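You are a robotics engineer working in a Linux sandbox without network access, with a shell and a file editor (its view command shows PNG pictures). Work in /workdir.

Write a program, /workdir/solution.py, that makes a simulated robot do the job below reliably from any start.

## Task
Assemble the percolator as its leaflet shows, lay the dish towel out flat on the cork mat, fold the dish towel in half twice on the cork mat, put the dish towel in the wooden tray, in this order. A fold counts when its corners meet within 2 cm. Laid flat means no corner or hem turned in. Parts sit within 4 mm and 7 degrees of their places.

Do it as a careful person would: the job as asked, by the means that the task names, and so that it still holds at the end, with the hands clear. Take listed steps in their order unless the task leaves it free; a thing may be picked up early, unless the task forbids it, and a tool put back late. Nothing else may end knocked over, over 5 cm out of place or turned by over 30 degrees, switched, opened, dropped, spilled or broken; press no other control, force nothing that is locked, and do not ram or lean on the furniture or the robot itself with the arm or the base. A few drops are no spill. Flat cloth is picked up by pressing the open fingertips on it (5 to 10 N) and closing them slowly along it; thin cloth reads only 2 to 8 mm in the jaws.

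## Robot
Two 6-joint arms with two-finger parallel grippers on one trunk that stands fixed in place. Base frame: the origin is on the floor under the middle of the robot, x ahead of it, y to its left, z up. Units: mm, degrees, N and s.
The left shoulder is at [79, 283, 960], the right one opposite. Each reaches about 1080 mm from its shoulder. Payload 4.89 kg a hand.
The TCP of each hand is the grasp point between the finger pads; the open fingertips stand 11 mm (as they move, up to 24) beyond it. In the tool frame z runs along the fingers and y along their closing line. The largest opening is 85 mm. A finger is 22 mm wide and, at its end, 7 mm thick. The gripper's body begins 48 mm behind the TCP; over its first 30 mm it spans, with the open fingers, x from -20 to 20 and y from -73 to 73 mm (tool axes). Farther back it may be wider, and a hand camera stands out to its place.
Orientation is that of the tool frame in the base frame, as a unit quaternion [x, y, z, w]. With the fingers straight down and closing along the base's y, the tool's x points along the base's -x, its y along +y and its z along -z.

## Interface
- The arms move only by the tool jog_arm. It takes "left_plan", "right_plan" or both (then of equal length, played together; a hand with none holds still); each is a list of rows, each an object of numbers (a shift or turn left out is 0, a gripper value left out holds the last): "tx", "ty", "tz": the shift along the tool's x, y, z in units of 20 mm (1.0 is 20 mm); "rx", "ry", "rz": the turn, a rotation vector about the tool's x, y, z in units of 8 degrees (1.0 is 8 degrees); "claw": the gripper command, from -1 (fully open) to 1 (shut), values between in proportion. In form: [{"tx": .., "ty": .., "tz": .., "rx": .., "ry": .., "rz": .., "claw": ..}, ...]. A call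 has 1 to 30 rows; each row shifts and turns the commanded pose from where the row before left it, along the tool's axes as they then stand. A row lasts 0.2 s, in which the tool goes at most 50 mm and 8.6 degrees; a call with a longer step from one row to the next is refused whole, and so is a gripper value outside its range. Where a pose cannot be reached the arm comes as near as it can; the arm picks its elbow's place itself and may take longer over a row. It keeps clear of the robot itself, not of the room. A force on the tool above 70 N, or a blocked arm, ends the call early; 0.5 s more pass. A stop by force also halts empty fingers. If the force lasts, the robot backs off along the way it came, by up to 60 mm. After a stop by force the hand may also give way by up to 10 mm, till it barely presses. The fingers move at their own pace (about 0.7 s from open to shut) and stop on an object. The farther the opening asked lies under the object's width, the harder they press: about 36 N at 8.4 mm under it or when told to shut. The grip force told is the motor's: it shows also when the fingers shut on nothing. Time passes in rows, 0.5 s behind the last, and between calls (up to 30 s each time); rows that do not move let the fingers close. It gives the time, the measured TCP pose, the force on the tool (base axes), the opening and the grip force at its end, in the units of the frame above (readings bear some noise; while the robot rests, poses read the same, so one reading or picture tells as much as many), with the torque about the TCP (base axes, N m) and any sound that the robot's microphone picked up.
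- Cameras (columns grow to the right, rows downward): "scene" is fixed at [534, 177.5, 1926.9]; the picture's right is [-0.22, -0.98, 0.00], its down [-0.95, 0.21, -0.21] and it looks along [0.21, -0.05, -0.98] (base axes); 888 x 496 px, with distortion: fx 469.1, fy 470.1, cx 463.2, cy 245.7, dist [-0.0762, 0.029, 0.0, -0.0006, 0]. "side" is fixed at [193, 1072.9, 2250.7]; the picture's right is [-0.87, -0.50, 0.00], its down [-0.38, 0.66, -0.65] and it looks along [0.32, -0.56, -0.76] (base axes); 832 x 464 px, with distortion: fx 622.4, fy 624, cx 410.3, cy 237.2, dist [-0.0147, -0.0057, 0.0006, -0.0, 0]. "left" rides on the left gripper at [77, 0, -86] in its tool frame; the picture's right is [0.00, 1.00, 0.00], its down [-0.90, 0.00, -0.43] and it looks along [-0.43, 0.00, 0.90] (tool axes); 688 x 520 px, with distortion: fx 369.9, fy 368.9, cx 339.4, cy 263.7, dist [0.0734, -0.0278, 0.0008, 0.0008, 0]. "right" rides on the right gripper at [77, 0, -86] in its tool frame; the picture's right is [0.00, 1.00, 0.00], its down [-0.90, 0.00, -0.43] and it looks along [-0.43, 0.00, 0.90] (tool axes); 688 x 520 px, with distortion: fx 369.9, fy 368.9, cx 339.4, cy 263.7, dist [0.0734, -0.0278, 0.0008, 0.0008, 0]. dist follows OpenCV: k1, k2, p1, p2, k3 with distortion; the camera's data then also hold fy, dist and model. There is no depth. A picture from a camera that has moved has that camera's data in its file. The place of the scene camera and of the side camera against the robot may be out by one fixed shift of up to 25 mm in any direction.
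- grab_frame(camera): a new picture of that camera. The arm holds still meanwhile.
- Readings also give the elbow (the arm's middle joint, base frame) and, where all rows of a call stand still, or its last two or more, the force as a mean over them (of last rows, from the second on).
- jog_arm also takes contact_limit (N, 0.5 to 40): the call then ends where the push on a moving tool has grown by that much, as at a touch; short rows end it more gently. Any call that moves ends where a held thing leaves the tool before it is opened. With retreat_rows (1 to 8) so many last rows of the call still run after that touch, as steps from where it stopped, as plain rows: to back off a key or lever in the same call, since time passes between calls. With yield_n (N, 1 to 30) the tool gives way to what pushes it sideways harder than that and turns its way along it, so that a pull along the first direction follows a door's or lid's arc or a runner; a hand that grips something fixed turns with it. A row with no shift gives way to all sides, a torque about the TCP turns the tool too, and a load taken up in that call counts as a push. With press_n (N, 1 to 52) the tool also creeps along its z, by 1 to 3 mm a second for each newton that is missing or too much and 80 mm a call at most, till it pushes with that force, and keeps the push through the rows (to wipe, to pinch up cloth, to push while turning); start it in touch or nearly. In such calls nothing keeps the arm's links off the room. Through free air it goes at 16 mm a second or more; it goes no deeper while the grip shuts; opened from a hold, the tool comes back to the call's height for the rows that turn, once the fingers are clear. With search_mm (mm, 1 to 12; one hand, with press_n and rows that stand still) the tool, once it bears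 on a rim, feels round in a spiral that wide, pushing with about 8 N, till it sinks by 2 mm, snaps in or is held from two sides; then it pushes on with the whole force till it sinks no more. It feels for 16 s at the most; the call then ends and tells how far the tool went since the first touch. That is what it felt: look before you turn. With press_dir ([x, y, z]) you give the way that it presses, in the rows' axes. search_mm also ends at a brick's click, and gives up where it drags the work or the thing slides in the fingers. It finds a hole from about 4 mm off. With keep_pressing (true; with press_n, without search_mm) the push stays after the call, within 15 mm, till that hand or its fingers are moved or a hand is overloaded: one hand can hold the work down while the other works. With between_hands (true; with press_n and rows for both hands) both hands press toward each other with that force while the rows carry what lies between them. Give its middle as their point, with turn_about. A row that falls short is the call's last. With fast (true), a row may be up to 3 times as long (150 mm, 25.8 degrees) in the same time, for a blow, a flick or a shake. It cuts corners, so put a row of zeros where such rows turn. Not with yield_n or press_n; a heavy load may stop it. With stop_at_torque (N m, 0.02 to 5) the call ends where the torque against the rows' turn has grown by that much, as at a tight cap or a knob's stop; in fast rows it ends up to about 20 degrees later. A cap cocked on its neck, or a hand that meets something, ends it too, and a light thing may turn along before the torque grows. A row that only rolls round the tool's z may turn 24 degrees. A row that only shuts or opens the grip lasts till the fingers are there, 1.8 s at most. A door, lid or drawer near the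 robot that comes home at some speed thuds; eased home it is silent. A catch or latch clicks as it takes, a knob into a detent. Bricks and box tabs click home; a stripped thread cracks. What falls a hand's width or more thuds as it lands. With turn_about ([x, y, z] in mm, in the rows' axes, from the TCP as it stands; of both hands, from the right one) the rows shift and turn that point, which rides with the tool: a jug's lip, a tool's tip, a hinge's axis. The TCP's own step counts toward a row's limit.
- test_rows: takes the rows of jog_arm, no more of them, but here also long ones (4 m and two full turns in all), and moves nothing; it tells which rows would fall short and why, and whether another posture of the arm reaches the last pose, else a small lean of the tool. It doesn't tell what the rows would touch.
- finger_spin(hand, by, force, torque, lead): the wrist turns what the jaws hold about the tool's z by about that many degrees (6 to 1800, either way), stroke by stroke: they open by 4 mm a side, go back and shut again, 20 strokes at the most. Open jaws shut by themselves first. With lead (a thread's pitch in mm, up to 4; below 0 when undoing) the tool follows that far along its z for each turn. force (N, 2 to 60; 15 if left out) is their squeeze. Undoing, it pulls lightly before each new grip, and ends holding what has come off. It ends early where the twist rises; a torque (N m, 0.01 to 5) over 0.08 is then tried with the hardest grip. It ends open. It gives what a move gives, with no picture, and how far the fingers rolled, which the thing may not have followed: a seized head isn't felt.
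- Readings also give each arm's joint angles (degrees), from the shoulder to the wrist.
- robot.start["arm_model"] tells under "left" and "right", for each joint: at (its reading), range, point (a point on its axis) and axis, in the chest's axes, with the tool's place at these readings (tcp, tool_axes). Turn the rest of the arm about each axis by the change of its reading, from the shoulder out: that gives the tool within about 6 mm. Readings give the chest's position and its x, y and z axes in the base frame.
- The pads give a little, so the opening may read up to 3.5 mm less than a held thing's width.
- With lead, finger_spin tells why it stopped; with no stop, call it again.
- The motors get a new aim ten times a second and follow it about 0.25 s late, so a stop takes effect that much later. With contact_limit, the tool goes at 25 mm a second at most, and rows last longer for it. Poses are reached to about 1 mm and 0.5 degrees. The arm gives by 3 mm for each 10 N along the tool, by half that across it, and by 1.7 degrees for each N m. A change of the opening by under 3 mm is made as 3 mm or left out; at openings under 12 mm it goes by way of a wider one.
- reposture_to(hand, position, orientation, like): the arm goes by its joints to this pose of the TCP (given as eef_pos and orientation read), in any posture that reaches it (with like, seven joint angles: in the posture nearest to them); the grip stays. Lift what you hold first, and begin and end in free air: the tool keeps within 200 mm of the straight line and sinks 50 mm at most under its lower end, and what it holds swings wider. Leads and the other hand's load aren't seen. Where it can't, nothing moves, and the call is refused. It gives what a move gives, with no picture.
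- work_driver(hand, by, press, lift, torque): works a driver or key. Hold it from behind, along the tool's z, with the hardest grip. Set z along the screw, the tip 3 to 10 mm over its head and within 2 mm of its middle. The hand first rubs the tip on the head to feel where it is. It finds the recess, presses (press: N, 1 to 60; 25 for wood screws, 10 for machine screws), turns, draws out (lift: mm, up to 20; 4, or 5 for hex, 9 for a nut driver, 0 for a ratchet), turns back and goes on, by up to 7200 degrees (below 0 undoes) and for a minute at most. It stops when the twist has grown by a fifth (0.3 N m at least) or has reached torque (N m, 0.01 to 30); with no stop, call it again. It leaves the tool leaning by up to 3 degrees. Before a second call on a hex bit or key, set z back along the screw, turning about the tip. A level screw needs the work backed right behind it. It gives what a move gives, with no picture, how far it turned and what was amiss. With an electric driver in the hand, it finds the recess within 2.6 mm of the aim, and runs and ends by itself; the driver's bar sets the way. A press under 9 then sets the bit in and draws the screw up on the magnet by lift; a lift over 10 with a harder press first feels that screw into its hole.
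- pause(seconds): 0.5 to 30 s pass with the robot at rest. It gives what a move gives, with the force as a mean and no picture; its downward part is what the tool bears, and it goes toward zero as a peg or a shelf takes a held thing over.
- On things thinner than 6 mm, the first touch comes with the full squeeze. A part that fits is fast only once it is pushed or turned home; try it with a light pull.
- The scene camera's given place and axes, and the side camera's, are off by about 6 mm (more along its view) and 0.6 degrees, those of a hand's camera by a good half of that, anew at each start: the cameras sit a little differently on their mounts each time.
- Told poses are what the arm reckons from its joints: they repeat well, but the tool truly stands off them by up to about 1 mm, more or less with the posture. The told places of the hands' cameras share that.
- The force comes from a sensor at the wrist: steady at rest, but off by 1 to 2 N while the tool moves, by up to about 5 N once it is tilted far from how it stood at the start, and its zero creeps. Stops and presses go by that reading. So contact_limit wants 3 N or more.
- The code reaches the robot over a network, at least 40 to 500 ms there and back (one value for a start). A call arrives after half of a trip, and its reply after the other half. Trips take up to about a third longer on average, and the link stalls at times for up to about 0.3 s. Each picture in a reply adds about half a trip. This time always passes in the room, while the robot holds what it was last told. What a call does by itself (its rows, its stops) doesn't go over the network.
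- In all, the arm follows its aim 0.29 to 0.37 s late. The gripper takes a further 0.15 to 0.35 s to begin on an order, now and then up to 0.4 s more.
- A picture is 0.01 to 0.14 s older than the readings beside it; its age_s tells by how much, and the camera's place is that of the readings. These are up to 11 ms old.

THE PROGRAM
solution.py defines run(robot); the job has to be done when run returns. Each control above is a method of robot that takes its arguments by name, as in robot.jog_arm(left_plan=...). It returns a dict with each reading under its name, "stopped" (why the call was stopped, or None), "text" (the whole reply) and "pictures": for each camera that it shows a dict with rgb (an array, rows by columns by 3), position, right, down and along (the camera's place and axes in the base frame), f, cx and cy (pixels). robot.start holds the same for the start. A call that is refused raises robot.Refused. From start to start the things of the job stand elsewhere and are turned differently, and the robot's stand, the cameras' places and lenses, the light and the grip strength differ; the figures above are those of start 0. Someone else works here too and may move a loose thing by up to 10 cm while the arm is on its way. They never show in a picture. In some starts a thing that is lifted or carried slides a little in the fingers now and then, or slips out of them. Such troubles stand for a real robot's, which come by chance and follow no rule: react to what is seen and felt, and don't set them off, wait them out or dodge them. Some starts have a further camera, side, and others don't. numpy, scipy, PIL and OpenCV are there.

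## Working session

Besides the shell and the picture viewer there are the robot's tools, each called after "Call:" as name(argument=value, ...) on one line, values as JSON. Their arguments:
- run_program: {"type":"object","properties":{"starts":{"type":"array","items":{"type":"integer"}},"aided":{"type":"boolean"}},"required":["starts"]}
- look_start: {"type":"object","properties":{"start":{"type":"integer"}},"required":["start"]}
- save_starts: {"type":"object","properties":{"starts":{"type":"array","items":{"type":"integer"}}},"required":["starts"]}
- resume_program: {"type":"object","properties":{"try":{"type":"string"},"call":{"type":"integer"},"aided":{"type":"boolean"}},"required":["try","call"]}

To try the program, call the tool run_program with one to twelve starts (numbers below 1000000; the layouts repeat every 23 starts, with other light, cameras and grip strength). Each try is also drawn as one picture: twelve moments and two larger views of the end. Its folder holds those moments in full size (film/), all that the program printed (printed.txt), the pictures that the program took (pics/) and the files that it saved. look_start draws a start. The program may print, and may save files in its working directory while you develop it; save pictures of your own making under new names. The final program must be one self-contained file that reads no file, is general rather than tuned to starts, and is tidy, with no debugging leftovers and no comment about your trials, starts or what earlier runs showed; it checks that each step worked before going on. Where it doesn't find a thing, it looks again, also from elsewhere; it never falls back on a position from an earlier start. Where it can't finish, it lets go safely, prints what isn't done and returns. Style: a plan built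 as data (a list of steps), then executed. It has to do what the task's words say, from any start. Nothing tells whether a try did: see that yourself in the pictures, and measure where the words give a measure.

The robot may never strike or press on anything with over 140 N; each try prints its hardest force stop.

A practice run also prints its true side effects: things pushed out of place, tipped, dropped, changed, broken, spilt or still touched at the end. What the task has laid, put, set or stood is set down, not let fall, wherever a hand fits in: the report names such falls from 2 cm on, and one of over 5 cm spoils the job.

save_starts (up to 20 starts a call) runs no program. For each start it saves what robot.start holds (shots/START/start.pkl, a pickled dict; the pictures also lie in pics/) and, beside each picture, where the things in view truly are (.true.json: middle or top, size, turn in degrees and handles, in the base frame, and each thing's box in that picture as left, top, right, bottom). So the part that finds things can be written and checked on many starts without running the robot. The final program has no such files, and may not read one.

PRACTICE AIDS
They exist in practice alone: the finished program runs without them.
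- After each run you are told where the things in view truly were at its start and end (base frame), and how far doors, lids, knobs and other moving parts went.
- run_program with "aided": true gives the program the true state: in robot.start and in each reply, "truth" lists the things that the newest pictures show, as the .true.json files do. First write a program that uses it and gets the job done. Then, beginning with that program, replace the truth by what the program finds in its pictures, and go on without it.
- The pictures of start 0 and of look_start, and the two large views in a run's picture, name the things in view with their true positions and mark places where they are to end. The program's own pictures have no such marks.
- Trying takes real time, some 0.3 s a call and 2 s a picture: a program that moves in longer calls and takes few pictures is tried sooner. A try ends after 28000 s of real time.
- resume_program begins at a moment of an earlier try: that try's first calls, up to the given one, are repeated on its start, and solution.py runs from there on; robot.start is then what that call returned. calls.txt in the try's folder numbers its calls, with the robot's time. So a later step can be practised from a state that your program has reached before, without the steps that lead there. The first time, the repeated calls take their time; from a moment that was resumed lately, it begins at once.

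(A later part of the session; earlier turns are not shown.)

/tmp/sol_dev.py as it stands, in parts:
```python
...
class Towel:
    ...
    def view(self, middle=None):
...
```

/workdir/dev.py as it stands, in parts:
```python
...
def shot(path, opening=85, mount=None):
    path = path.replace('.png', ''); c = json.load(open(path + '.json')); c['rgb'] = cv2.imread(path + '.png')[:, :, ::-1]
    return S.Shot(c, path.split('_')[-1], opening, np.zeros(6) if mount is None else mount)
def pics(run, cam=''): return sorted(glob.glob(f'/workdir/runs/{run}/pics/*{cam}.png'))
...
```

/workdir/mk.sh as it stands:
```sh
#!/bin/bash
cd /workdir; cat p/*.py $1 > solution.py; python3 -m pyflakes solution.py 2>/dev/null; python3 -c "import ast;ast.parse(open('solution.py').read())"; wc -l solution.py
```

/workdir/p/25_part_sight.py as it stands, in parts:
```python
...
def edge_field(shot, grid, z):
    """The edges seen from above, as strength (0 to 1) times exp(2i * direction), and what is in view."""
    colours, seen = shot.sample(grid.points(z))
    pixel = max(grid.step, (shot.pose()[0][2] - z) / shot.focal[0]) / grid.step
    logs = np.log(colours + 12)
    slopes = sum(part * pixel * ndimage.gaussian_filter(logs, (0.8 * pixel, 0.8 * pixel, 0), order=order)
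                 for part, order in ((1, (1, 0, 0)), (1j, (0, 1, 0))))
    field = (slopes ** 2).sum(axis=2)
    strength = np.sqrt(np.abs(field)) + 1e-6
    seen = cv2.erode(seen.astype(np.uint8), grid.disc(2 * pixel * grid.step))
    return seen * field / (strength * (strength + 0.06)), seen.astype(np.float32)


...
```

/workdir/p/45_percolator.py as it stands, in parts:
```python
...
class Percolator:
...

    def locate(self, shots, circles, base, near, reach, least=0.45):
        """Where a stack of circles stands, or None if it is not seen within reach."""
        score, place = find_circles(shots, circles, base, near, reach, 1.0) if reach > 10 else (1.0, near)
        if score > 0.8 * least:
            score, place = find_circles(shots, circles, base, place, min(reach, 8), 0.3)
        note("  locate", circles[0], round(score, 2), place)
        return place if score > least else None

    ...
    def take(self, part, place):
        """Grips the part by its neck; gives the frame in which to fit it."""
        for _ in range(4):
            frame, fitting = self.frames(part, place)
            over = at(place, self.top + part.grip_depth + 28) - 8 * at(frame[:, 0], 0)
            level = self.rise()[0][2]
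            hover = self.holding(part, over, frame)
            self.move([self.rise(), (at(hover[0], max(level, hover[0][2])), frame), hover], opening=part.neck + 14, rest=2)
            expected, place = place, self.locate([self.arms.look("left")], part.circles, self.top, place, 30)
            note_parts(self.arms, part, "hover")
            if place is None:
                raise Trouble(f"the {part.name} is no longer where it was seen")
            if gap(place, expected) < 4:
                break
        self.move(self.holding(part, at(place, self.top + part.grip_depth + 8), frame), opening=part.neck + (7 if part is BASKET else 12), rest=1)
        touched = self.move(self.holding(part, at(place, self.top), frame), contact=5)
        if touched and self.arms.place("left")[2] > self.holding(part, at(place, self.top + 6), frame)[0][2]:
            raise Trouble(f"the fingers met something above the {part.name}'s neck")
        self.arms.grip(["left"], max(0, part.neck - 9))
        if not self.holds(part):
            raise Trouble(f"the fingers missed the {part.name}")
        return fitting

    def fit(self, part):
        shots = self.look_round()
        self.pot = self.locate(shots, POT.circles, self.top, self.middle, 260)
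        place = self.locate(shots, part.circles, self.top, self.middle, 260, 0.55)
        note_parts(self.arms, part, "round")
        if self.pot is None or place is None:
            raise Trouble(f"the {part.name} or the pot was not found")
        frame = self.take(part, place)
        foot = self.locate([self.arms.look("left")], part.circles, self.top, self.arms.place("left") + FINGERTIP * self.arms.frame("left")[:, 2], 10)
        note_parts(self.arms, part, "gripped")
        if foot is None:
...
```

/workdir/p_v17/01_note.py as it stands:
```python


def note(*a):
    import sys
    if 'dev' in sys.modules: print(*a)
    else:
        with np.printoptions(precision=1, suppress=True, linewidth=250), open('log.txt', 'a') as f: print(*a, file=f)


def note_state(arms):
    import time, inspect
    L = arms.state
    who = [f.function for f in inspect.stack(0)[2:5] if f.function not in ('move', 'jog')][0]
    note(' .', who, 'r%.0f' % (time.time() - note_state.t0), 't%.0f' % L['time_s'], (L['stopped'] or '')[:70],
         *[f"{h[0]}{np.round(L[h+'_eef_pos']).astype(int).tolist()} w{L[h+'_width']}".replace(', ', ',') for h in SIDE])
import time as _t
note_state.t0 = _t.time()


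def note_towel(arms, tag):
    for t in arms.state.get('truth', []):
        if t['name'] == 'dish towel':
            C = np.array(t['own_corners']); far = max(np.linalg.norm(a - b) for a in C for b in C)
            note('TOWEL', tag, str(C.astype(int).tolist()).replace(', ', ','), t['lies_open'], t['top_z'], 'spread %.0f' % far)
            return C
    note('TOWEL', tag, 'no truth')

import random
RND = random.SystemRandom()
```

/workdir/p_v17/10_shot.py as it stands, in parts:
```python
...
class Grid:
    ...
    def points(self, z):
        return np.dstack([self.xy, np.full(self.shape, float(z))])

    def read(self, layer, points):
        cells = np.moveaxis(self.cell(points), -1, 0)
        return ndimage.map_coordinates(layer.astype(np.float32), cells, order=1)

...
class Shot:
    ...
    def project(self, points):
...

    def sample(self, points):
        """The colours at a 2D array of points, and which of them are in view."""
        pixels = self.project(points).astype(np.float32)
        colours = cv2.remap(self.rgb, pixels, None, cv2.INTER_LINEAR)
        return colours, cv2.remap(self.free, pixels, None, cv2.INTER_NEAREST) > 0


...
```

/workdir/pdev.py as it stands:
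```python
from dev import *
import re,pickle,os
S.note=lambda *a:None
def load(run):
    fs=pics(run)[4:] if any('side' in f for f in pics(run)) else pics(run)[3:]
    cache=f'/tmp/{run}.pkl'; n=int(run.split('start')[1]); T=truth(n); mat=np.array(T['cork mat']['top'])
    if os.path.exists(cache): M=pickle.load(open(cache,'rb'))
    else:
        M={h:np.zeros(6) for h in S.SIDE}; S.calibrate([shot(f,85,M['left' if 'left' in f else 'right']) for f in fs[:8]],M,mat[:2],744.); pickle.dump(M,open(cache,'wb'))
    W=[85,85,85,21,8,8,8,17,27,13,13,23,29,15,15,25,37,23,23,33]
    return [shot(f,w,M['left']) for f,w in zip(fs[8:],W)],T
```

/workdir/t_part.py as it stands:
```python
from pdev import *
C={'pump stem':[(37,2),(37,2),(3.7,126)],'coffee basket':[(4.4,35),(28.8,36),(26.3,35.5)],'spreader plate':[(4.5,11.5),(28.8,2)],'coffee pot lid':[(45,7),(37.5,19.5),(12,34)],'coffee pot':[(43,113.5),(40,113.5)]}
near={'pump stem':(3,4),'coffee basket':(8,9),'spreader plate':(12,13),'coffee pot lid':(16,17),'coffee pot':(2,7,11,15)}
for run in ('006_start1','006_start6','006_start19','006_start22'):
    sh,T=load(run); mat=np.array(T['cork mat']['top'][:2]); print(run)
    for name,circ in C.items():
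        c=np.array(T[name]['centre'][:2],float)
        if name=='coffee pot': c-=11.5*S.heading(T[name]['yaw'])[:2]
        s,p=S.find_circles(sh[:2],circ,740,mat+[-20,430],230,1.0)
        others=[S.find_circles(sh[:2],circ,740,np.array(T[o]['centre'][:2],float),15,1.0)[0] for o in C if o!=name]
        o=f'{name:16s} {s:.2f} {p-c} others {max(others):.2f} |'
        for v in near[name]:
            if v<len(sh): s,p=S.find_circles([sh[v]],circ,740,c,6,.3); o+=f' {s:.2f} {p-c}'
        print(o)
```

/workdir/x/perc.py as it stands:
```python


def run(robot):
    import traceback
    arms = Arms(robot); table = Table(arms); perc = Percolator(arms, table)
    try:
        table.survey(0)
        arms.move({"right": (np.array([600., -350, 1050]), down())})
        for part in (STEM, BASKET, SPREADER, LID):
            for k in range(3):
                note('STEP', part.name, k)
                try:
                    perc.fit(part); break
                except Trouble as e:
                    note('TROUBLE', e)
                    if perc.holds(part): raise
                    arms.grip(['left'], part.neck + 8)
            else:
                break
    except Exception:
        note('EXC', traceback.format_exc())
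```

View /workdir/v/m.png

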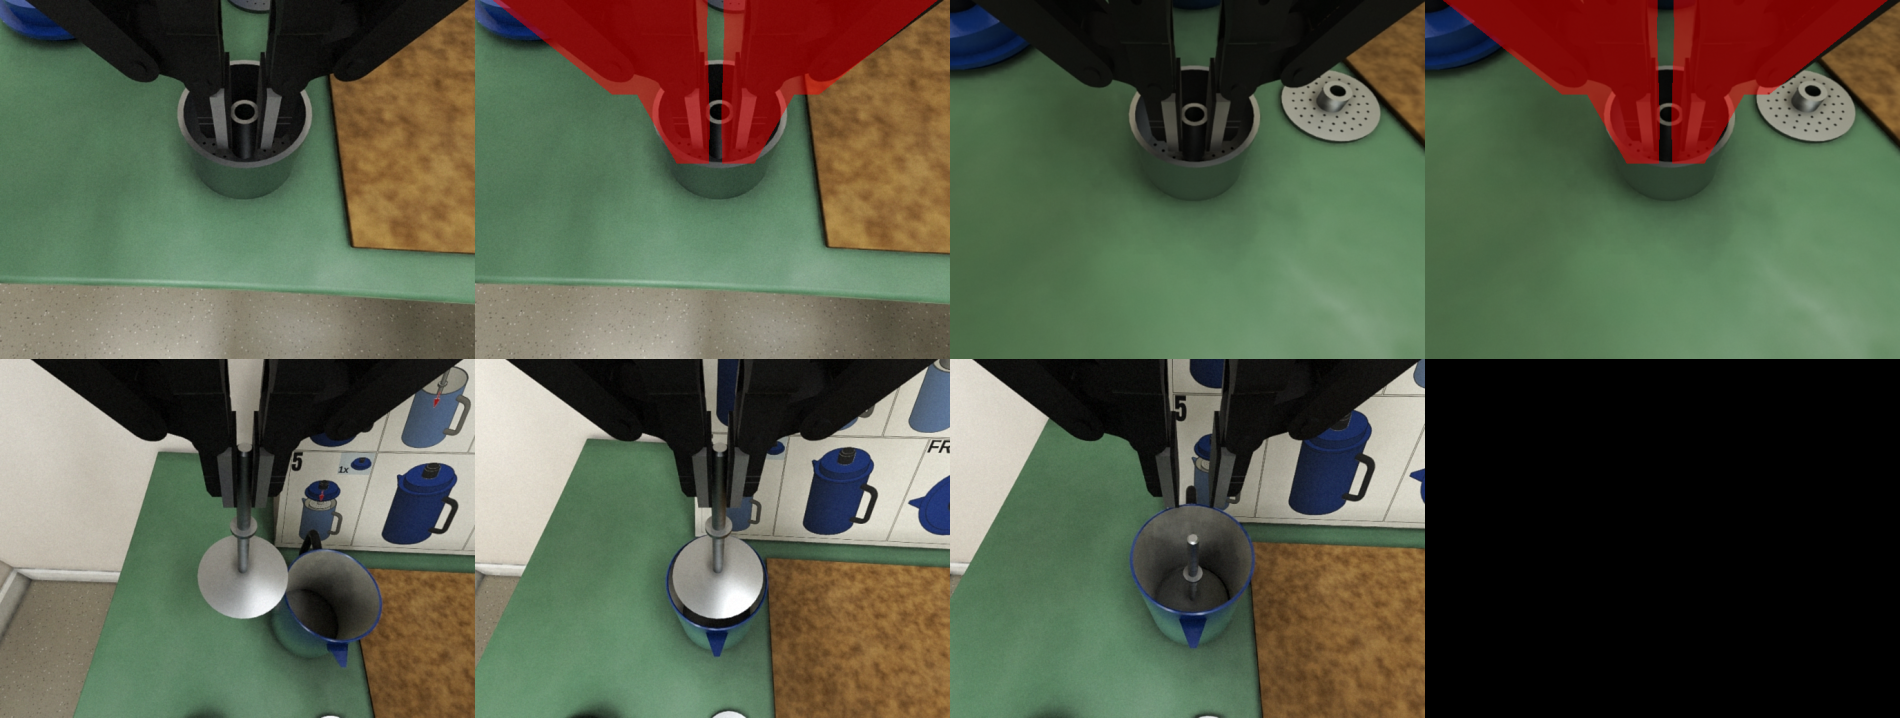

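```bash
cd /workdir && python3 - <<'E'
import re
s=open('p/10_shot.py').read()
s=s.replace('''    def sample(self, points):
        """The colours at a 2D array of points, and which of them are in view."""
        pixels = self.project(points).astype(np.float32)
        colours = cv2.remap(self.rgb, pixels, None, cv2.INTER_LINEAR)
        return colours, cv2.remap(self.free, pixels, None, cv2.INTER_NEAREST) > 0
''','''    def sample(self, points, fingers_too=False):
        """The colours at a 2D array of points, and which of them are in view."""
        pixels = self.project(points).astype(np.float32)
        colours = cv2.remap(self.rgb, pixels, None, cv2.INTER_LINEAR)
        return colours, cv2.remap(self.free | fingers_too, pixels, None, cv2.INTER_NEAREST) > 0
''')
open('p/10_shot.py','w').write(s)
s=open('p/25_part_sight.py').read()
s=s.replace("shot.sample(grid.points(z))","shot.sample(grid.points(z), fingers_too=True)")
open('p/25_part_sight.py','w').write(s)
E
python3 t_part.py
```

```text
006_start1
pump stem        0.73 [ 0.33 -0.45] others 0.39 | 0.73 [ 0.7  -0.42] 0.61 [ 0.89 -0.03]
coffee basket    0.81 [1.16 0.94] others 0.38 | 0.80 [0.92 0.41] 0.65 [ 0.3 -0. ]
spreader plate   0.90 [ 0.29 -0.04] others 0.49 | 0.87 [1.09 0.  ] 0.71 [ 1.08 -0.17]
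coffee pot lid   0.78 [0.62 0.09] others 0.30 | 0.70 [13.29 -0.47] 0.10 [25.18  0.07]
coffee pot       0.66 [0.86 0.15] others 0.36 | 0.49 [1.58 0.02] 0.45 [ 1.37 -0.04] 0.48 [1.39 0.02] 0.51 [1.28 0.09]
006_start6
pump stem        0.68 [0.34 0.14] others 0.43 | 0.67 [0.12 0.35] 0.57 [-0.    0.61]
coffee basket    0.79 [0.61 1.1 ] others 0.41 | 0.76 [0.13 0.43] 0.57 [-0.4   0.71]
spreader plate   0.85 [0.26 0.78] others 0.62 | 0.83 [0.49 0.76] 0.68 [0.51 0.71]
coffee pot lid   0.75 [0.75 0.07] others 0.34 | 0.71 [1.25 0.64] 0.47 [1.27 1.72]
coffee pot       0.66 [0.82 0.2 ] others 0.27 | 0.59 [1.53 0.48] 0.49 [0.84 0.77] 0.52 [0.82 0.37] 0.54 [1.07 0.42]
006_start19
pump stem        0.69 [-0.39 -0.03] others 0.38 | 0.71 [-0.38 -0.09] 0.56 [-0.36 -0.54]
coffee basket    0.79 [0.29 0.54] others 0.37 | 0.79 [-0.57 -0.28] 0.56 [-0.51 -0.66]
spreader plate   0.86 [-0.63  0.06] others 0.49 | 0.89 [-0.1  -0.43] 0.76 [-0.14 -0.15]
coffee pot lid   0.77 [-0.87  0.65] others 0.33 | 0.74 [-0.24 -0.25] 0.53 [ 0.34 -0.43]
coffee pot       0.73 [-0.75  0.92] others 0.27 | 0.61 [-0.43  0.07] 0.51 [-0.32 -0.09] 0.54 [-0.62  0.22] 0.54 [-0.55 -0.04]
006_start22
pump stem        0.67 [0.17 0.41] others 0.41 | 0.67 [-0.08  0.94] 0.52 [-0.36  0.52]
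coffee basket    0.76 [0.98 1.18] others 0.39 | 0.76 [-0.3   0.31] 0.55 [-0.76  0.68]
spreader plate   0.89 [0.25 0.26] others 0.54 | 0.87 [0.08 0.39] 0.74 [-0.43  0.83]
coffee pot lid   0.77 [0.38 0.02] others 0.35 | 0.74 [0.24 0.46] 0.54 [-0.41  1.34]
coffee pot       0.63 [-0.08  1.25] others 0.34 | 0.66 [0.58 1.22] 0.53 [0.72 1.21] 0.56 [0.78 0.85] 0.57 [0.76 0.94]
```

```bash
cd /workdir && sed -i 's/reach, least=0.45)/reach, least=0.35)/; s/self.pot = self.locate(shots, POT.circles, self.top, self.middle, 260)/self.pot = self.locate(shots, POT.circles, self.top, self.middle, 260, 0.45)/; s/part.circles, self.top, place, 30)/part.circles, self.top, place, 30, 0.5)/' p/45_percolator.py && ./mk.sh x/perc.py
cat > pl.sh <<'E'
#!/bin/bash
# short percolator log of a batch
cd /workdir; for d in runs/$1_start*; do echo "== $d"; grep -E "^(STEP|TROUBLE|EXC|  above|  search|PART.* done|<run)|left the tool" $d/log.txt | sed -E 's/stopped in row [0-9]+ //; s/ r\[[0-9].*//; s/PART (coffee pot|coffee|pump|spreader) //; s/STEP (coffee pot|coffee|pump|spreader) /#/' | cut -c1-${2:-130} | tr '\n' '|' | sed 's/|#/\n#/g'; echo; done
E
chmod +x pl.sh
```

```text
1450 solution.py
```

Call:
run_program(starts=[1,6,17,19,2,3,5,8], aided=true)

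```text
start 1: the program ran to its end; ended at 161 s after 101 calls; force stops 0; side effects: none; picture: runs/031_start1/film.png
truly, at the start (base frame, mm): coffee pot middle [945.0, 334.0, 797.0], turned 3.0 degrees; pump stem middle [669.0, 419.0, 804.0], turned -92.0 degrees; coffee basket middle [661.0, 321.0, 758.0], turned -96.0 degrees; spreader plate middle [808.0, 314.0, 746.0], turned 24.0 degrees; coffee pot lid middle [780.0, 451.0, 759.0], turned 84.0 degrees; dish towel middle [820.0, -47.0, 766.0], its own corners [[691.0, 6.0, 745.0], [785.0, -42.0, 745.0], [925.0, -106.0, 748.0], [745.0, -94.0, 747.0]], 22% lying open; cork mat top [810.0, -10.0, 744.0], turned -90.0 degrees; wooden tray top [790.0, -433.0, 746.0], turned -90.0 degrees
truly, at the end (base frame, mm): coffee pot middle [944.0, 334.0, 797.0], turned 3.0 degrees; pump stem middle [934.0, 333.0, 808.0], turned -50.0 degrees; coffee basket middle [934.0, 333.0, 834.0], turned -93.0 degrees; spreader plate middle [934.0, 334.0, 858.0], turned 26.0 degrees; coffee pot lid middle [932.0, 334.0, 868.0], turned 126.0 degrees; dish towel middle [820.0, -47.0, 766.0], its own corners [[691.0, 6.0, 745.0], [785.0, -42.0, 745.0], [925.0, -106.0, 748.0], [745.0, -94.0, 747.0]], 22% lying open; cork mat top [810.0, -10.0, 744.0], turned -90.0 degrees; wooden tray top [790.0, -433.0, 746.0], turned -90.0 degrees; percolator leaflet middle [1134.0, 160.0, 873.0], turned -90.0 degrees; wooden tray middle [790.0, -433.0, 757.0], turned -90.0 degrees

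start 6: the program ran to its end; ended at 148 s after 95 calls; force stops 0; side effects: none; picture: runs/031_start6/film.png
truly, at the start (base frame, mm): coffee pot middle [899.0, 437.0, 797.0], turned -101.0 degrees; pump stem middle [676.0, 582.0, 804.0], turned -84.0 degrees; coffee basket middle [639.0, 445.0, 758.0], turned -157.0 degrees; spreader plate middle [767.0, 464.0, 746.0], turned -75.0 degrees; coffee pot lid middle [815.0, 593.0, 759.0], turned -112.0 degrees; dish towel middle [844.0, 106.0, 765.0], its own corners [[732.0, 153.0, 745.0], [829.0, 112.0, 746.0], [974.0, 81.0, 747.0], [798.0, 33.0, 745.0]], 19% lying open; cork mat top [810.0, 90.0, 744.0], turned -90.0 degrees; wooden tray top [790.0, -333.0, 746.0], turned -90.0 degrees
truly, at the end (base frame, mm): coffee pot middle [900.0, 437.0, 797.0], turned -101.0 degrees; pump stem middle [902.0, 449.0, 808.0], turned -41.0 degrees; coffee basket middle [902.0, 449.0, 834.0], turned -147.0 degrees; spreader plate middle [902.0, 449.0, 858.0], turned -57.0 degrees; coffee pot lid middle [902.0, 447.0, 868.0], turned -42.0 degrees; dish towel middle [844.0, 106.0, 765.0], its own corners [[732.0, 153.0, 745.0], [829.0, 112.0, 746.0], [974.0, 81.0, 747.0], [798.0, 33.0, 745.0]], 19% lying open; cork mat top [810.0, 90.0, 744.0], turned -90.0 degrees; wooden tray top [790.0, -333.0, 746.0], turned -90.0 degrees; percolator leaflet middle [1134.0, 285.0, 873.0], turned -92.0 degrees; wooden tray middle [790.0, -333.0, 757.0], turned -90.0 degrees

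start 17: the program ran to its end; ended at 133 s after 95 calls; force stops 0; side effects: none; picture: runs/031_start17/film.png
truly, at the start (base frame, mm): coffee pot middle [940.0, 421.0, 797.0], turned -125.0 degrees; pump stem middle [795.0, 514.0, 804.0], turned 50.0 degrees; coffee basket middle [695.0, 452.0, 758.0], turned 86.0 degrees; spreader plate middle [785.0, 401.0, 746.0], turned -49.0 degrees; coffee pot lid middle [930.0, 598.0, 759.0], turned 143.0 degrees; dish towel middle [835.0, 95.0, 766.0], its own corners [[714.0, 175.0, 756.0], [790.0, 110.0, 745.0], [929.0, 15.0, 745.0], [866.0, 146.0, 755.0]], 19% lying open; cork mat top [810.0, 90.0, 744.0], turned -90.0 degrees; wooden tray top [790.0, -333.0, 746.0], turned -90.0 degrees
truly, at the end (base frame, mm): coffee pot middle [940.0, 421.0, 797.0], turned -125.0 degrees; pump stem middle [947.0, 429.0, 808.0], turned 87.0 degrees; coffee basket middle [948.0, 429.0, 834.0], turned 100.0 degrees; spreader plate middle [947.0, 429.0, 858.0], turned -52.0 degrees; coffee pot lid middle [947.0, 428.0, 868.0], turned 167.0 degrees; dish towel middle [835.0, 95.0, 766.0], its own corners [[714.0, 175.0, 756.0], [790.0, 110.0, 745.0], [929.0, 15.0, 745.0], [866.0, 146.0, 755.0]], 19% lying open; wooden tray top [790.0, -333.0, 746.0], turned -90.0 degrees; percolator leaflet middle [1137.0, 239.0, 873.0], turned -90.0 degrees; wooden tray middle [790.0, -333.0, 757.0], turned -90.0 degrees

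start 19: the program ran to its end; ended at 131 s after 88 calls; force stops 0; side effects: none; picture: runs/031_start19/film.png
truly, at the start (base frame, mm): coffee pot middle [858.0, 249.0, 797.0], turned 108.0 degrees; pump stem middle [668.0, 326.0, 804.0], turned 173.0 degrees; coffee basket middle [675.0, 232.0, 758.0], turned -76.0 degrees; spreader plate middle [774.0, 409.0, 746.0], turned -66.0 degrees; coffee pot lid middle [889.0, 416.0, 759.0], turned -15.0 degrees; dish towel middle [772.0, -157.0, 765.0], its own corners [[637.0, -138.0, 745.0], [733.0, -147.0, 745.0], [889.0, -113.0, 751.0], [722.0, -259.0, 745.0]], 24% lying open; cork mat top [810.0, -110.0, 744.0], turned -90.0 degrees; wooden tray top [790.0, -533.0, 746.0], turned -90.0 degrees; wooden tray middle [790.0, -533.0, 757.0], turned -90.0 degrees
truly, at the end (base frame, mm): coffee pot middle [858.0, 249.0, 797.0], turned 108.0 degrees; pump stem middle [863.0, 239.0, 808.0], turned -167.0 degrees; coffee basket middle [863.0, 239.0, 834.0], turned -80.0 degrees; spreader plate middle [863.0, 239.0, 858.0], turned -9.0 degrees; coffee pot lid middle [884.0, 418.0, 759.0], turned -19.0 degrees; dish towel middle [772.0, -157.0, 765.0], its own corners [[637.0, -138.0, 745.0], [733.0, -147.0, 745.0], [889.0, -113.0, 751.0], [722.0, -259.0, 745.0]], 24% lying open; cork mat top [810.0, -110.0, 744.0], turned -90.0 degrees; wooden tray top [790.0, -533.0, 746.0], turned -90.0 degrees; percolator leaflet middle [1138.0, 50.0, 873.0], turned -88.0 degrees; wooden tray middle [790.0, -533.0, 757.0], turned -90.0 degrees

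start 2: the program ran to its end; ended at 151 s after 100 calls; force stops 0; side effects: none; picture: runs/031_start2/film.png
truly, at the start (base frame, mm): coffee pot middle [930.0, 392.0, 797.0], turned 65.0 degrees; pump stem middle [697.0, 555.0, 804.0], turned 10.0 degrees; coffee basket middle [672.0, 450.0, 758.0], turned 102.0 degrees; spreader plate middle [793.0, 398.0, 746.0], turned -170.0 degrees; coffee pot lid middle [833.0, 560.0, 759.0], turned -136.0 degrees; dish towel middle [831.0, 94.0, 765.0], its own corners [[706.0, 59.0, 760.0], [794.0, 73.0, 745.0], [962.0, 106.0, 745.0], [770.0, 143.0, 750.0]], 19% lying open; cork mat top [810.0, 40.0, 744.0], turned -90.0 degrees; wooden tray top [790.0, -383.0, 746.0], turned -90.0 degrees
truly, at the end (base frame, mm): coffee pot middle [928.0, 393.0, 797.0], turned 65.0 degrees; pump stem middle [925.0, 381.0, 808.0], turned 66.0 degrees; coffee basket middle [925.0, 381.0, 834.0], turned 119.0 degrees; spreader plate middle [926.0, 381.0, 858.0], turned -150.0 degrees; coffee pot lid middle [924.0, 383.0, 868.0], turned -69.0 degrees; dish towel middle [831.0, 94.0, 765.0], its own corners [[706.0, 59.0, 760.0], [794.0, 73.0, 745.0], [962.0, 106.0, 745.0], [770.0, 143.0, 750.0]], 19% lying open; cork mat top [810.0, 40.0, 744.0], turned -90.0 degrees; wooden tray top [790.0, -383.0, 746.0], turned -90.0 degrees; percolator leaflet middle [1135.0, 203.0, 873.0], turned -89.0 degrees; wooden tray middle [790.0, -383.0, 757.0], turned -90.0 degrees

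start 3: the program ran to its end; ended at 177 s after 98 calls; force stops 0; side effects: none; picture: runs/031_start3/film.png
truly, at the start (base frame, mm): coffee pot middle [936.0, 387.0, 797.0], turned 5.0 degrees; pump stem middle [652.0, 421.0, 804.0], turned -82.0 degrees; coffee basket middle [737.0, 534.0, 758.0], turned 100.0 degrees; spreader plate middle [745.0, 384.0, 746.0], turned -94.0 degrees; coffee pot lid middle [851.0, 510.0, 759.0], turned 159.0 degrees; dish towel middle [794.0, 7.0, 770.0], its own corners [[665.0, 28.0, 749.0], [755.0, -4.0, 745.0], [913.0, 19.0, 745.0], [748.0, 23.0, 808.0]], 15% lying open; cork mat top [810.0, 40.0, 744.0], turned -90.0 degrees; wooden tray top [790.0, -383.0, 746.0], turned -90.0 degrees
truly, at the end (base frame, mm): coffee pot middle [938.0, 389.0, 797.0], turned 3.0 degrees; pump stem middle [927.0, 389.0, 808.0], turned -70.0 degrees; coffee basket middle [927.0, 389.0, 834.0], turned 142.0 degrees; spreader plate middle [927.0, 388.0, 858.0], turned -91.0 degrees; coffee pot lid middle [928.0, 389.0, 868.0], turned -128.0 degrees; dish towel middle [794.0, 7.0, 770.0], its own corners [[665.0, 28.0, 749.0], [755.0, -4.0, 745.0], [913.0, 19.0, 745.0], [748.0, 23.0, 808.0]], 15% lying open; wooden tray top [790.0, -383.0, 746.0], turned -90.0 degrees; percolator leaflet middle [1130.0, 199.0, 873.0], turned -89.0 degrees; wooden tray middle [790.0, -383.0, 757.0], turned -90.0 degrees

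start 5: the program ran to its end; ended at 189 s after 105 calls; force stops 0; side effects: none; picture: runs/031_start5/film.png
truly, at the start (base frame, mm): coffee pot middle [945.0, 302.0, 797.0], turned -83.0 degrees; pump stem middle [682.0, 471.0, 804.0], turned -143.0 degrees; coffee basket middle [662.0, 360.0, 758.0], turned 142.0 degrees; spreader plate middle [799.0, 358.0, 746.0], turned 84.0 degrees; coffee pot lid middle [943.0, 461.0, 759.0], turned 109.0 degrees; dish towel middle [814.0, -64.0, 769.0], its own corners [[711.0, 2.0, 751.0], [782.0, -65.0, 745.0], [949.0, -107.0, 747.0], [780.0, -33.0, 805.0]], 17% lying open; cork mat top [810.0, -10.0, 744.0], turned -90.0 degrees; wooden tray top [790.0, -433.0, 746.0], turned -90.0 degrees
truly, at the end (base frame, mm): coffee pot middle [945.0, 302.0, 797.0], turned -83.0 degrees; pump stem middle [944.0, 315.0, 808.0], turned -97.0 degrees; coffee basket middle [944.0, 316.0, 834.0], turned 159.0 degrees; spreader plate middle [944.0, 316.0, 858.0], turned 116.0 degrees; coffee pot lid middle [943.0, 313.0, 868.0], turned 174.0 degrees; dish towel middle [814.0, -64.0, 769.0], its own corners [[711.0, 2.0, 751.0], [782.0, -65.0, 745.0], [949.0, -107.0, 747.0], [780.0, -33.0, 805.0]], 17% lying open; cork mat top [810.0, -10.0, 744.0], turned -90.0 degrees; wooden tray top [790.0, -433.0, 746.0], turned -90.0 degrees; percolator leaflet middle [1135.0, 168.0, 873.0], turned -90.0 degrees; wooden tray middle [790.0, -433.0, 757.0], turned -90.0 degrees

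start 8: the program ran to its end; ended at 157 s after 98 calls; force stops 0; side effects: none; picture: runs/031_start8/film.png
truly, at the start (base frame, mm): coffee pot middle [930.0, 506.0, 797.0], turned 98.0 degrees; pump stem middle [640.0, 559.0, 804.0], turned 67.0 degrees; coffee basket middle [625.0, 428.0, 758.0], turned 107.0 degrees; spreader plate middle [761.0, 447.0, 746.0], turned 117.0 degrees; coffee pot lid middle [767.0, 607.0, 759.0], turned 120.0 degrees; dish towel middle [803.0, 45.0, 768.0], its own corners [[675.0, 40.0, 762.0], [774.0, 29.0, 755.0], [961.0, 14.0, 750.0], [798.0, -50.0, 745.0]], 20% lying open; cork mat top [810.0, 90.0, 744.0], turned -90.0 degrees; wooden tray top [790.0, -333.0, 746.0], turned -90.0 degrees
truly, at the end (base frame, mm): coffee pot middle [930.0, 507.0, 797.0], turned 97.0 degrees; pump stem middle [933.0, 496.0, 808.0], turned 93.0 degrees; coffee basket middle [933.0, 496.0, 834.0], turned 109.0 degrees; spreader plate middle [932.0, 496.0, 858.0], turned 115.0 degrees; coffee pot lid middle [930.0, 496.0, 868.0], turned 169.0 degrees; dish towel middle [803.0, 45.0, 768.0], its own corners [[675.0, 40.0, 762.0], [774.0, 29.0, 755.0], [961.0, 14.0, 750.0], [798.0, -50.0, 745.0]], 20% lying open; cork mat top [810.0, 90.0, 744.0], turned -90.0 degrees; wooden tray top [790.0, -333.0, 746.0], turned -90.0 degrees; percolator leaflet middle [1132.0, 267.0, 873.0], turned -87.0 degrees; wooden tray middle [790.0, -333.0, 757.0], turned -90.0 degrees
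```

```bash
cd /workdir && ./pl.sh 031
```

```text
== runs/031_start1
#stem 0|  above 0.1|stem done [934, 333, 808] tilt 0 z 744 pot [933.5, 333.4]
#basket 0|  above -0.3|basket done [935, 332, 834] tilt 0 z 816 pot [933.5, 333.4]
#plate 0|  above 8.0|  search time_s: 118.8|  above -0.2|plate done [935, 334, 858] tilt 0 z 852 pot [933.5, 333.4]
#lid 0|  above 5.4|  search time_s: 154.4|  above -1.5|lid done [932, 334, 868] tilt 0 z 849 pot [932.5, 333.4]|
== runs/031_start17
#stem 0|  above -0.2|stem done [947, 429, 808] tilt 0 z 744 pot [946.6, 430.4]
#basket 0|  above 0.2|basket done [947, 429, 834] tilt 0 z 816 pot [946.6, 430.4]
#plate 0|  above 0.2|plate done [947, 429, 858] tilt 0 z 852 pot [946.6, 430.4]
#lid 0|  above -0.1|lid done [947, 428, 868] tilt 0 z 849 pot [946.6, 430.4]|
== runs/031_start19
#stem 0|  above 0.2|stem done [863, 238, 808] tilt 0 z 744 pot [861.6, 238.1]
#basket 0|  above -0.3|basket done [863, 238, 834] tilt 0 z 816 pot [861.6, 238.1]
#plate 0|  above -0.0|plate done [863, 239, 858] tilt 0 z 852 pot [861.6, 238.1]
#lid 0| . fit r269 t127 (left hand): the held thing left the tool; the comman l[886,410,931] w14.7|EXC Traceback (most recent call last):|
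== runs/031_start2
#stem 0|  above -0.1|stem done [925, 382, 808] tilt 0 z 744 pot [925.1, 381.6]
#basket 0|  above -0.5|basket done [926, 381, 834] tilt 0 z 816 pot [925.1, 381.6]
#plate 0|  above 0.1|plate done [927, 381, 858] tilt 0 z 852 pot [925.1, 381.6]
#lid 0|  above 4.8|  search time_s: 144.3|  above -0.8|lid done [924, 383, 868] tilt 0 z 849 pot [923.1, 382.6]|
== runs/031_start3
#stem 0|  above -0.1|stem done [925, 386, 808] tilt 0 z 744 pot [924.5, 386.0]
#basket 0|  above -0.3|basket done [925, 386, 834] tilt 0 z 816 pot [924.5, 386.0]
#plate 0|  above 0.1|plate done [926, 386, 858] tilt 0 z 852 pot [924.5, 386.0]
#lid 0|  above 3.9|  search time_s: 169.7|  above -1.5|lid done [928, 389, 868] tilt 0 z 849 pot [926.5, 388.4]|
== runs/031_start5
#stem 0|TROUBLE the pump stem is no longer where it was seen
#stem 1|  above -0.3|stem done [944, 313, 808] tilt 0 z 744 pot [943.6, 313.4]
#basket 0|  above -0.4|basket done [945, 313, 834] tilt 0 z 816 pot [943.6, 313.4]
#plate 0|  above 4.5|  search time_s: 150.6|  above -0.3|plate done [944, 316, 858] tilt 0 z 852 pot [943.6, 313.4]
#lid 0|  above -0.3|lid done [943, 313, 868] tilt 0 z 849 pot [943.6, 313.4]|
== runs/031_start6
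#stem 0|  above -0.2|stem done [901, 449, 808] tilt 0 z 744 pot [901.2, 448.3]
#basket 0|  above 0.2|basket done [901, 449, 834] tilt 0 z 816 pot [901.2, 448.3]
#plate 0|  above 0.0|plate done [902, 449, 858] tilt 0 z 852 pot [901.2, 448.3]
#lid 0|  above 0.3|lid done [902, 447, 868] tilt 0 z 849 pot [902.2, 448.3]|
== runs/031_start8
#stem 0|  above 0.0|stem done [932, 496, 808] tilt 0 z 744 pot [931.6, 494.6]
#basket 0|  above -0.3|basket done [934, 495, 834] tilt 0 z 816 pot [931.6, 494.6]
#plate 0|  above -0.0|plate done [933, 495, 858] tilt 0 z 852 pot [931.6, 494.6]
#lid 0|  above 4.9|  search time_s: 149.8|  above -0.8|lid done [930, 496, 868] tilt 0 z 849 pot [931.4, 495.6]|
```

```bash
cd /workdir && tail -32 runs/031_start19/log.txt | sed -E 's/ r\[[0-9].*//' | cut -c1-170; for d in runs/031_*; do echo $d; sed -n '/STEP coffee pot lid/,$p' $d/log.txt | grep -E "locate|offset|over|above" | sed 's/PART coffee pot lid//; s/  locate//' | tail -9 | tr '\n' ' '; echo; done
```

```text
PART coffee pot lid hover [889, 416, 759] tilt 0 z 740 pot [861.6, 238.1]
 . take r258 t122  l[888,415,810] w37.5
 . take r261 t123  l[888,416,789] w37.5
 . grip r264 t125  l[888,416,789] w23.7
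  locate (45, 7) 0.42 [887.3 415.6]
PART coffee pot lid gripped [888, 416, 759] tilt 0 z 740 pot [861.6, 238.1]
  offset [ 0.1 -0.5 49.2]
 . fit r269 t127 stopped in row 5 (left hand): the held thing left the tool; the comman l[886,410,931] w14.7
EXC Traceback (most recent call last):
  File "solution.py", line 1442, in run
    perc.fit(part); break
    ~~~~~~~~^^^^^^
  File "solution.py", line 939, in fit
    self.move([self.arms.shifted("left", CARRY_HEIGHT * UP), carrying(beside, CARRY_HEIGHT)], ramp=3, rest=2)
    ~~~~~~~~~^^^^^^^^^^^^^^^^^^^^^^^^^^^^^^^^^^^^^^^^^^^^^^^^^^^^^^^^^^^^^^^^^^^^^^^^^^^^^^^^^^^^^^^^^^^^^^^^
  File "solution.py", line 854, in move
    return self.arms.move({"left": way}, **options)
           ~~~~~~~~~~~~~~^^^^^^^^^^^^^^^^^^^^^^^^^^
  File "solution.py", line 705, in move
    return self.move(rest_of_ways, pace, ramp, rest, opening, None, press, tries - 1)
           ~~~~~~~~~^^^^^^^^^^^^^^^^^^^^^^^^^^^^^^^^^^^^^^^^^^^^^^^^^^^^^^^^^^^^^^^^^
  File "solution.py", line 696, in move
    if self.jog({hand: plan[first:first + 30] for hand, plan in rows.items()}, **options):
       ~~~~~~~~^^^^^^^^^^^^^^^^^^^^^^^^^^^^^^^^^^^^^^^^^^^^^^^^^^^^^^^^^^^^^^^^^^^^^^^^^^
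  File "solution.py", line 665, in jog
    note_state(self)
    ~~~~~~~~~~^^^^^^
  File "solution.py", line 82, in note_state
    who = [f.function for f in inspect.stack(0)[2:5] if f.function not in ('move', 'jog')][0]
          ~~~~~~~~~~~~~~~~~~~~~~~~~~~~~~~~~~~~~~~~~~~~~~~~~~~~~~~~~~~~~~~~~~~~~~~~~~~~~~~~^^^
IndexError: list index out of range

runs/031_start1
 (45, 7) 0.42 [780.5 450. ]   offset [-0.3  0.2 48.8]  (45, 7) 0.45 [935.5 413.2]  (43, 113.5) 0.47 [933.9 332.3]   offset [-0.4 -0.6 48.8]  over [933, 333, 897] tilt 1 z 877 pot [933.5, 333.4]   above 5.4   above -1.5  (45, 7) 0.63 [933.3 334.2] 
runs/031_start17
 hover [930, 598, 759] tilt 0 z 740 pot [946.6, 430.4]  (45, 7) 0.47 [930.5 598.7]   offset [ 1.1  0.2 49. ]  (45, 7) 0.45 [946.1 510.8]  (43, 113.5) 0.49 [946.7 429. ]   offset [ 1.2  0.6 49. ]  over [947, 428, 897] tilt 0 z 878 pot [946.6, 430.4]   above -0.1  (45, 7) 0.66 [946.9 428.8] 
runs/031_start19
 (43, 113.5) 0.68 [861.3 238.1]  (45, 7) 0.78 [889.  417.2]  (45, 7) 0.69 [888.2 415.5]  hover [889, 416, 759] tilt 0 z 740 pot [861.6, 238.1]  (45, 7) 0.42 [887.3 415.6]   offset [ 0.1 -0.5 49.2] 
runs/031_start2
 (45, 7) 0.45 [833.2 558.5]   offset [ 0.1 -0.5 48.7]  (45, 7) 0.52 [926.7 460.6]  (43, 113.5) 0.53 [923.7 380.6]   offset [ 1.2 -0.5 48.7]  over [923, 381, 897] tilt 0 z 877 pot [925.1, 381.6]   above 4.8   above -0.8  (45, 7) 0.67 [924.9 383.1] 
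runs/031_start3
 (45, 7) 0.43 [852.7 507.4]   offset [-0.6  0.2 48.6]  (45, 7) 0.43 [926.9 464.4]  (43, 113.5) 0.5 [925.7 383.7]   offset [-0.7 -0.4 48.6]  over [924, 385, 898] tilt 0 z 878 pot [924.5, 386.0]   above 3.9   above -1.5  (45, 7) 0.68 [929.4 388.4] 
runs/031_start5
 hover [943, 461, 759] tilt 0 z 740 pot [943.6, 313.4]  (45, 7) 0.43 [941.4 460.1]   offset [ 0.2 -0.5 49.4]  (45, 7) 0.49 [942.9 393.9]  (43, 113.5) 0.51 [943.1 312.8]   offset [ 0.8  0.5 49.3]  over [943, 312, 898] tilt 0 z 878 pot [943.6, 313.4]   above -0.3  (45, 7) 0.63 [942.7 313.5] 
runs/031_start6
 hover [815, 593, 759] tilt 0 z 740 pot [901.2, 448.3]  (45, 7) 0.46 [816.7 592.5]   offset [-0.   1.1 49.1]  (45, 7) 0.47 [903.6 527.8]  (43, 113.5) 0.51 [903.4 447. ]   offset [-0.9  0.6 49.1]  over [902, 446, 897] tilt 1 z 877 pot [901.2, 448.3]   above 0.3  (45, 7) 0.62 [903.5 447. ] 
runs/031_start8
 (45, 7) 0.52 [768.5 605.8]   offset [-1.2 -0.3 48.9]  (45, 7) 0.46 [932.3 574.8]  (43, 113.5) 0.48 [931.4 493.7]   offset [-0.4  0.  48.8]  over [931, 493, 898] tilt 0 z 878 pot [931.6, 494.6]   above 4.9   above -0.8  (45, 7) 0.67 [931.4 496. ] 
```

```bash
cd /workdir && sed -i "s/who = \[f.function for f in inspect.stack(0)\[2:5\] if f.function not in ('move', 'jog')\]\[0\]/who = [f.function for f in inspect.stack(0)[2:12] if f.function not in ('move', 'jog')][0]/" p/01_note.py && head -c 1500 runs/031_start1/calls.txt; echo; grep -n "search" -B4 -A3 runs/031_start1/calls.txt | cut -c1-250 | head -30; grep -A12 "search time" runs/031_start1/log.txt | head -30
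```

```text
1 3.3 s jog_arm
2 3.4 s grab_frame
3 3.5 s grab_frame
4 4.9 s jog_arm
5 5.0 s grab_frame
6 5.1 s grab_frame
7 11.8 s jog_arm
8 11.8 s grab_frame
9 11.9 s grab_frame
10 14.6 s jog_arm
11 14.7 s grab_frame
12 14.8 s grab_frame
13 16.8 s jog_arm
14 16.9 s grab_frame
15 17.0 s grab_frame
16 19.5 s jog_arm
17 19.5 s grab_frame
18 19.6 s grab_frame
19 24.7 s jog_arm
20 27.3 s jog_arm
21 27.4 s grab_frame
22 29.3 s jog_arm
23 29.3 s grab_frame
24 33.0 s jog_arm
25 33.1 s grab_frame
26 34.9 s jog_arm
27 36.9 s jog_arm
28 38.2 s jog_arm
29 38.2 s grab_frame
30 41.8 s jog_arm
31 41.9 s grab_frame
32 43.8 s jog_arm
33 43.9 s grab_frame
34 49.6 s jog_arm
35 51.4 s jog_arm
36 52.7 s jog_arm
37 54.1 s jog_arm
38 54.2 s grab_frame
39 56.6 s jog_arm
40 56.6 s grab_frame
41 58.5 s jog_arm
42 58.6 s grab_frame
43 62.7 s jog_arm
44 62.8 s grab_frame
45 63.9 s jog_arm
46 65.6 s jog_arm
47 66.8 s jog_arm
48 66.9 s grab_frame
49 70.4 s jog_arm
50 70.5 s grab_frame
51 72.2 s jog_arm
52 72.3 s grab_frame
53 75.8 s jog_arm
54 77.7 s jog_arm
55 79.8 s jog_arm
56 81.2 s jog_arm
57 81.2 s grab_frame
58 83.6 s jog_arm
59 83.7 s grab_frame
60 85.6 s jog_arm
61 85.6 s grab_frame
62 89.3 s jog_arm
63 89.3 s grab_frame
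64 90.5 s jog_arm
65 91.8 s jog_arm
66 93.1 s jog_arm
67 93.1 s grab_frame
68 96.1 s jog_arm
69 96.1 s grab_frame
70 97.8 s jog_arm
71 97.9 s grab_frame
72 99.2 s jog_arm
73 101.1 s jog_arm
74 118.8 s jog_arm
75 119.8 s jog_arm
76 121.7 s jog_arm
77 123.9 s jog_arm
78 125.4 s jog_arm
79 125.5 
  search time_s: 118.8
left_eef_pos: [936.9, 331.9, 878.6]
left_orientation: [-0.018, 1.0, -0.002, 0.002]
left_ft_force: [-0.1, -1.5, 7.3]
left_mean force: [-0.78, 0.41, 7.89]
left_moment: [-0.07, 0.07, 0.01]
left_width: 14.8
left_grasp_force: 29.5
left_joint angles: [-3.1, 63.3, 0.0, 31.3, 94.7, 89.8, -0.9]
 . fit r282 t120 stopped in row 1 (left hand): the force on the tool changed by as much l[937,332,879] w14.8 r[600,-349,1050] w85.2
 . fit r288 t122  l[936,332,879] w14.8 r[600,-349,1050] w85.2
  above -0.2
PART spreader plate pressed [935, 332, 858] tilt 0 z 852 pot [933.5, 333.4]
--
  search time_s: 154.4
left_eef_pos: [932.6, 334.2, 895.9]
left_orientation: [-0.025, 1.0, 0.006, 0.001]
left_ft_force: [-0.4, 0.1, 1.4]
left_mean force: [0.6, 0.65, 6.8]
left_moment: [-0.04, -0.02, 0.01]
left_width: 24.0
left_grasp_force: 27.0
left_joint angles: [-3.0, 61.9, 0.0, 31.3, 93.4, 90.7, -0.1]
lef
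 . fit r369 t156 stopped in row 1 (left hand): the force on the tool changed by as much l[933,334,896] w24.0 r[600,-349,1050] w85.2
 . fit r374 t158  l[933,334,896] w24.0 r[599,-349,1050] w85.2
  above -1.5
```

```bash
cd /workdir && python3 - <<'E'
from dev import *
# tool places of the 'over' pictures against the logged goals
import re
for r in (1,2,3,5,6,8,17):
    log=open(f'runs/031_start{r}/log.txt').read().split('STEP ')
    fs=pics(f'031_start{r}','left')
    shots=[shot(f) for f in fs]
    for blk in log[1:]:
        if 'above' not in blk: continue
        name=blk.split('\n')[0]
        pre=blk.split(' over ')[0]
        goal=np.array([float(x) for x in re.findall(r'locate .*\[(.*)\]',pre)[-1].split()])
        off=np.array([float(x) for x in re.findall(r'offset \[(.*)\]',pre)[-1].split()])
        tcp=np.array(eval(re.findall(r' l(\[.*?\])',pre)[-1]))
        s=min(shots,key=lambda s:np.linalg.norm(s.tool_place-tcp))
        foot=s.tool_place+s.tool_frame@off
        print(r,name[:14].ljust(14),'believed err',(foot[:2]-goal).round(2),'above',re.findall(r'above (.*)',blk)[0], 'tilt',np.degrees(s.tool_frame[:2,2]).round(1))
E
```

```text
1 pump stem 0    believed err [1.09 0.25] above 0.1 tilt [6.1 0.5]
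1 coffee basket  believed err [ 1.43 -0.05] above -0.3 tilt [-0.1  0.2]
1 spreader plate believed err [ 1.32 -0.2 ] above 8.0 tilt [-0.2  0.1]
1 coffee pot lid believed err [2.14 0.06] above 5.4 tilt [0.5 0. ]
2 pump stem 0    believed err [ 0.15 -0.5 ] above -0.1 tilt [4.  0.6]
2 coffee basket  believed err [ 0.32 -0.06] above -0.5 tilt [-0.2 -0.2]
2 spreader plate believed err [-0.6  -0.35] above 0.1 tilt [-0.2  0.1]
2 coffee pot lid believed err [-0.22  0.03] above 4.8 tilt [-0.  0.]
3 pump stem 0    believed err [1.59 0.02] above -0.1 tilt [4.3 0.3]
3 coffee basket  believed err [ 0.7  -0.12] above -0.3 tilt [ 0.  -0.2]
3 spreader plate believed err [ 0.95 -0.84] above 0.1 tilt [ 0.  -0.3]
3 coffee pot lid believed err [ 1.44 -0.15] above 3.9 tilt [ 0.3 -0.1]
5 pump stem 1    believed err [-0.61  0.09] above -0.3 tilt [8.1 0.1]
5 coffee basket  believed err [0.17 0.01] above -0.4 tilt [2.1 0.2]
5 spreader plate believed err [-1.23 -0.29] above 4.5 tilt [2.  0.1]
5 coffee pot lid believed err [-1.54  1.14] above -0.3 tilt [ 2. -0.]
6 pump stem 0    believed err [0.95 0.42] above -0.2 tilt [ 0.2 -0.1]
6 coffee basket  believed err [0.73 1.48] above 0.2 tilt [-0.   0.3]
6 spreader plate believed err [0.84 0.54] above 0.0 tilt [-0.2  0.1]
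6 coffee pot lid believed err [0.77 0.7 ] above 0.3 tilt [-0.1  0.3]
8 pump stem 0    believed err [-0.28 -0.71] above 0.0 tilt [3.7 0.8]
8 coffee basket  believed err [-0.72 -0.17] above -0.3 tilt [-0.1  0.3]
8 spreader plate believed err [-0.12 -0.96] above -0.0 tilt [ 0. -0.]
8 coffee pot lid believed err [-0.43 -0.87] above 4.9 tilt [-0.3 -0.3]
17 pump stem 0    believed err [-0.89  0.29] above -0.2 tilt [6.  0.9]
17 coffee basket  believed err [0.32 0.61] above 0.2 tilt [2.  0.4]
17 spreader plate believed err [-0.3   0.27] above 0.2 tilt [-0.   0.1]
17 coffee pot lid believed err [-0.63  0.49] above -0.1 tilt [1.6 0.6]
```

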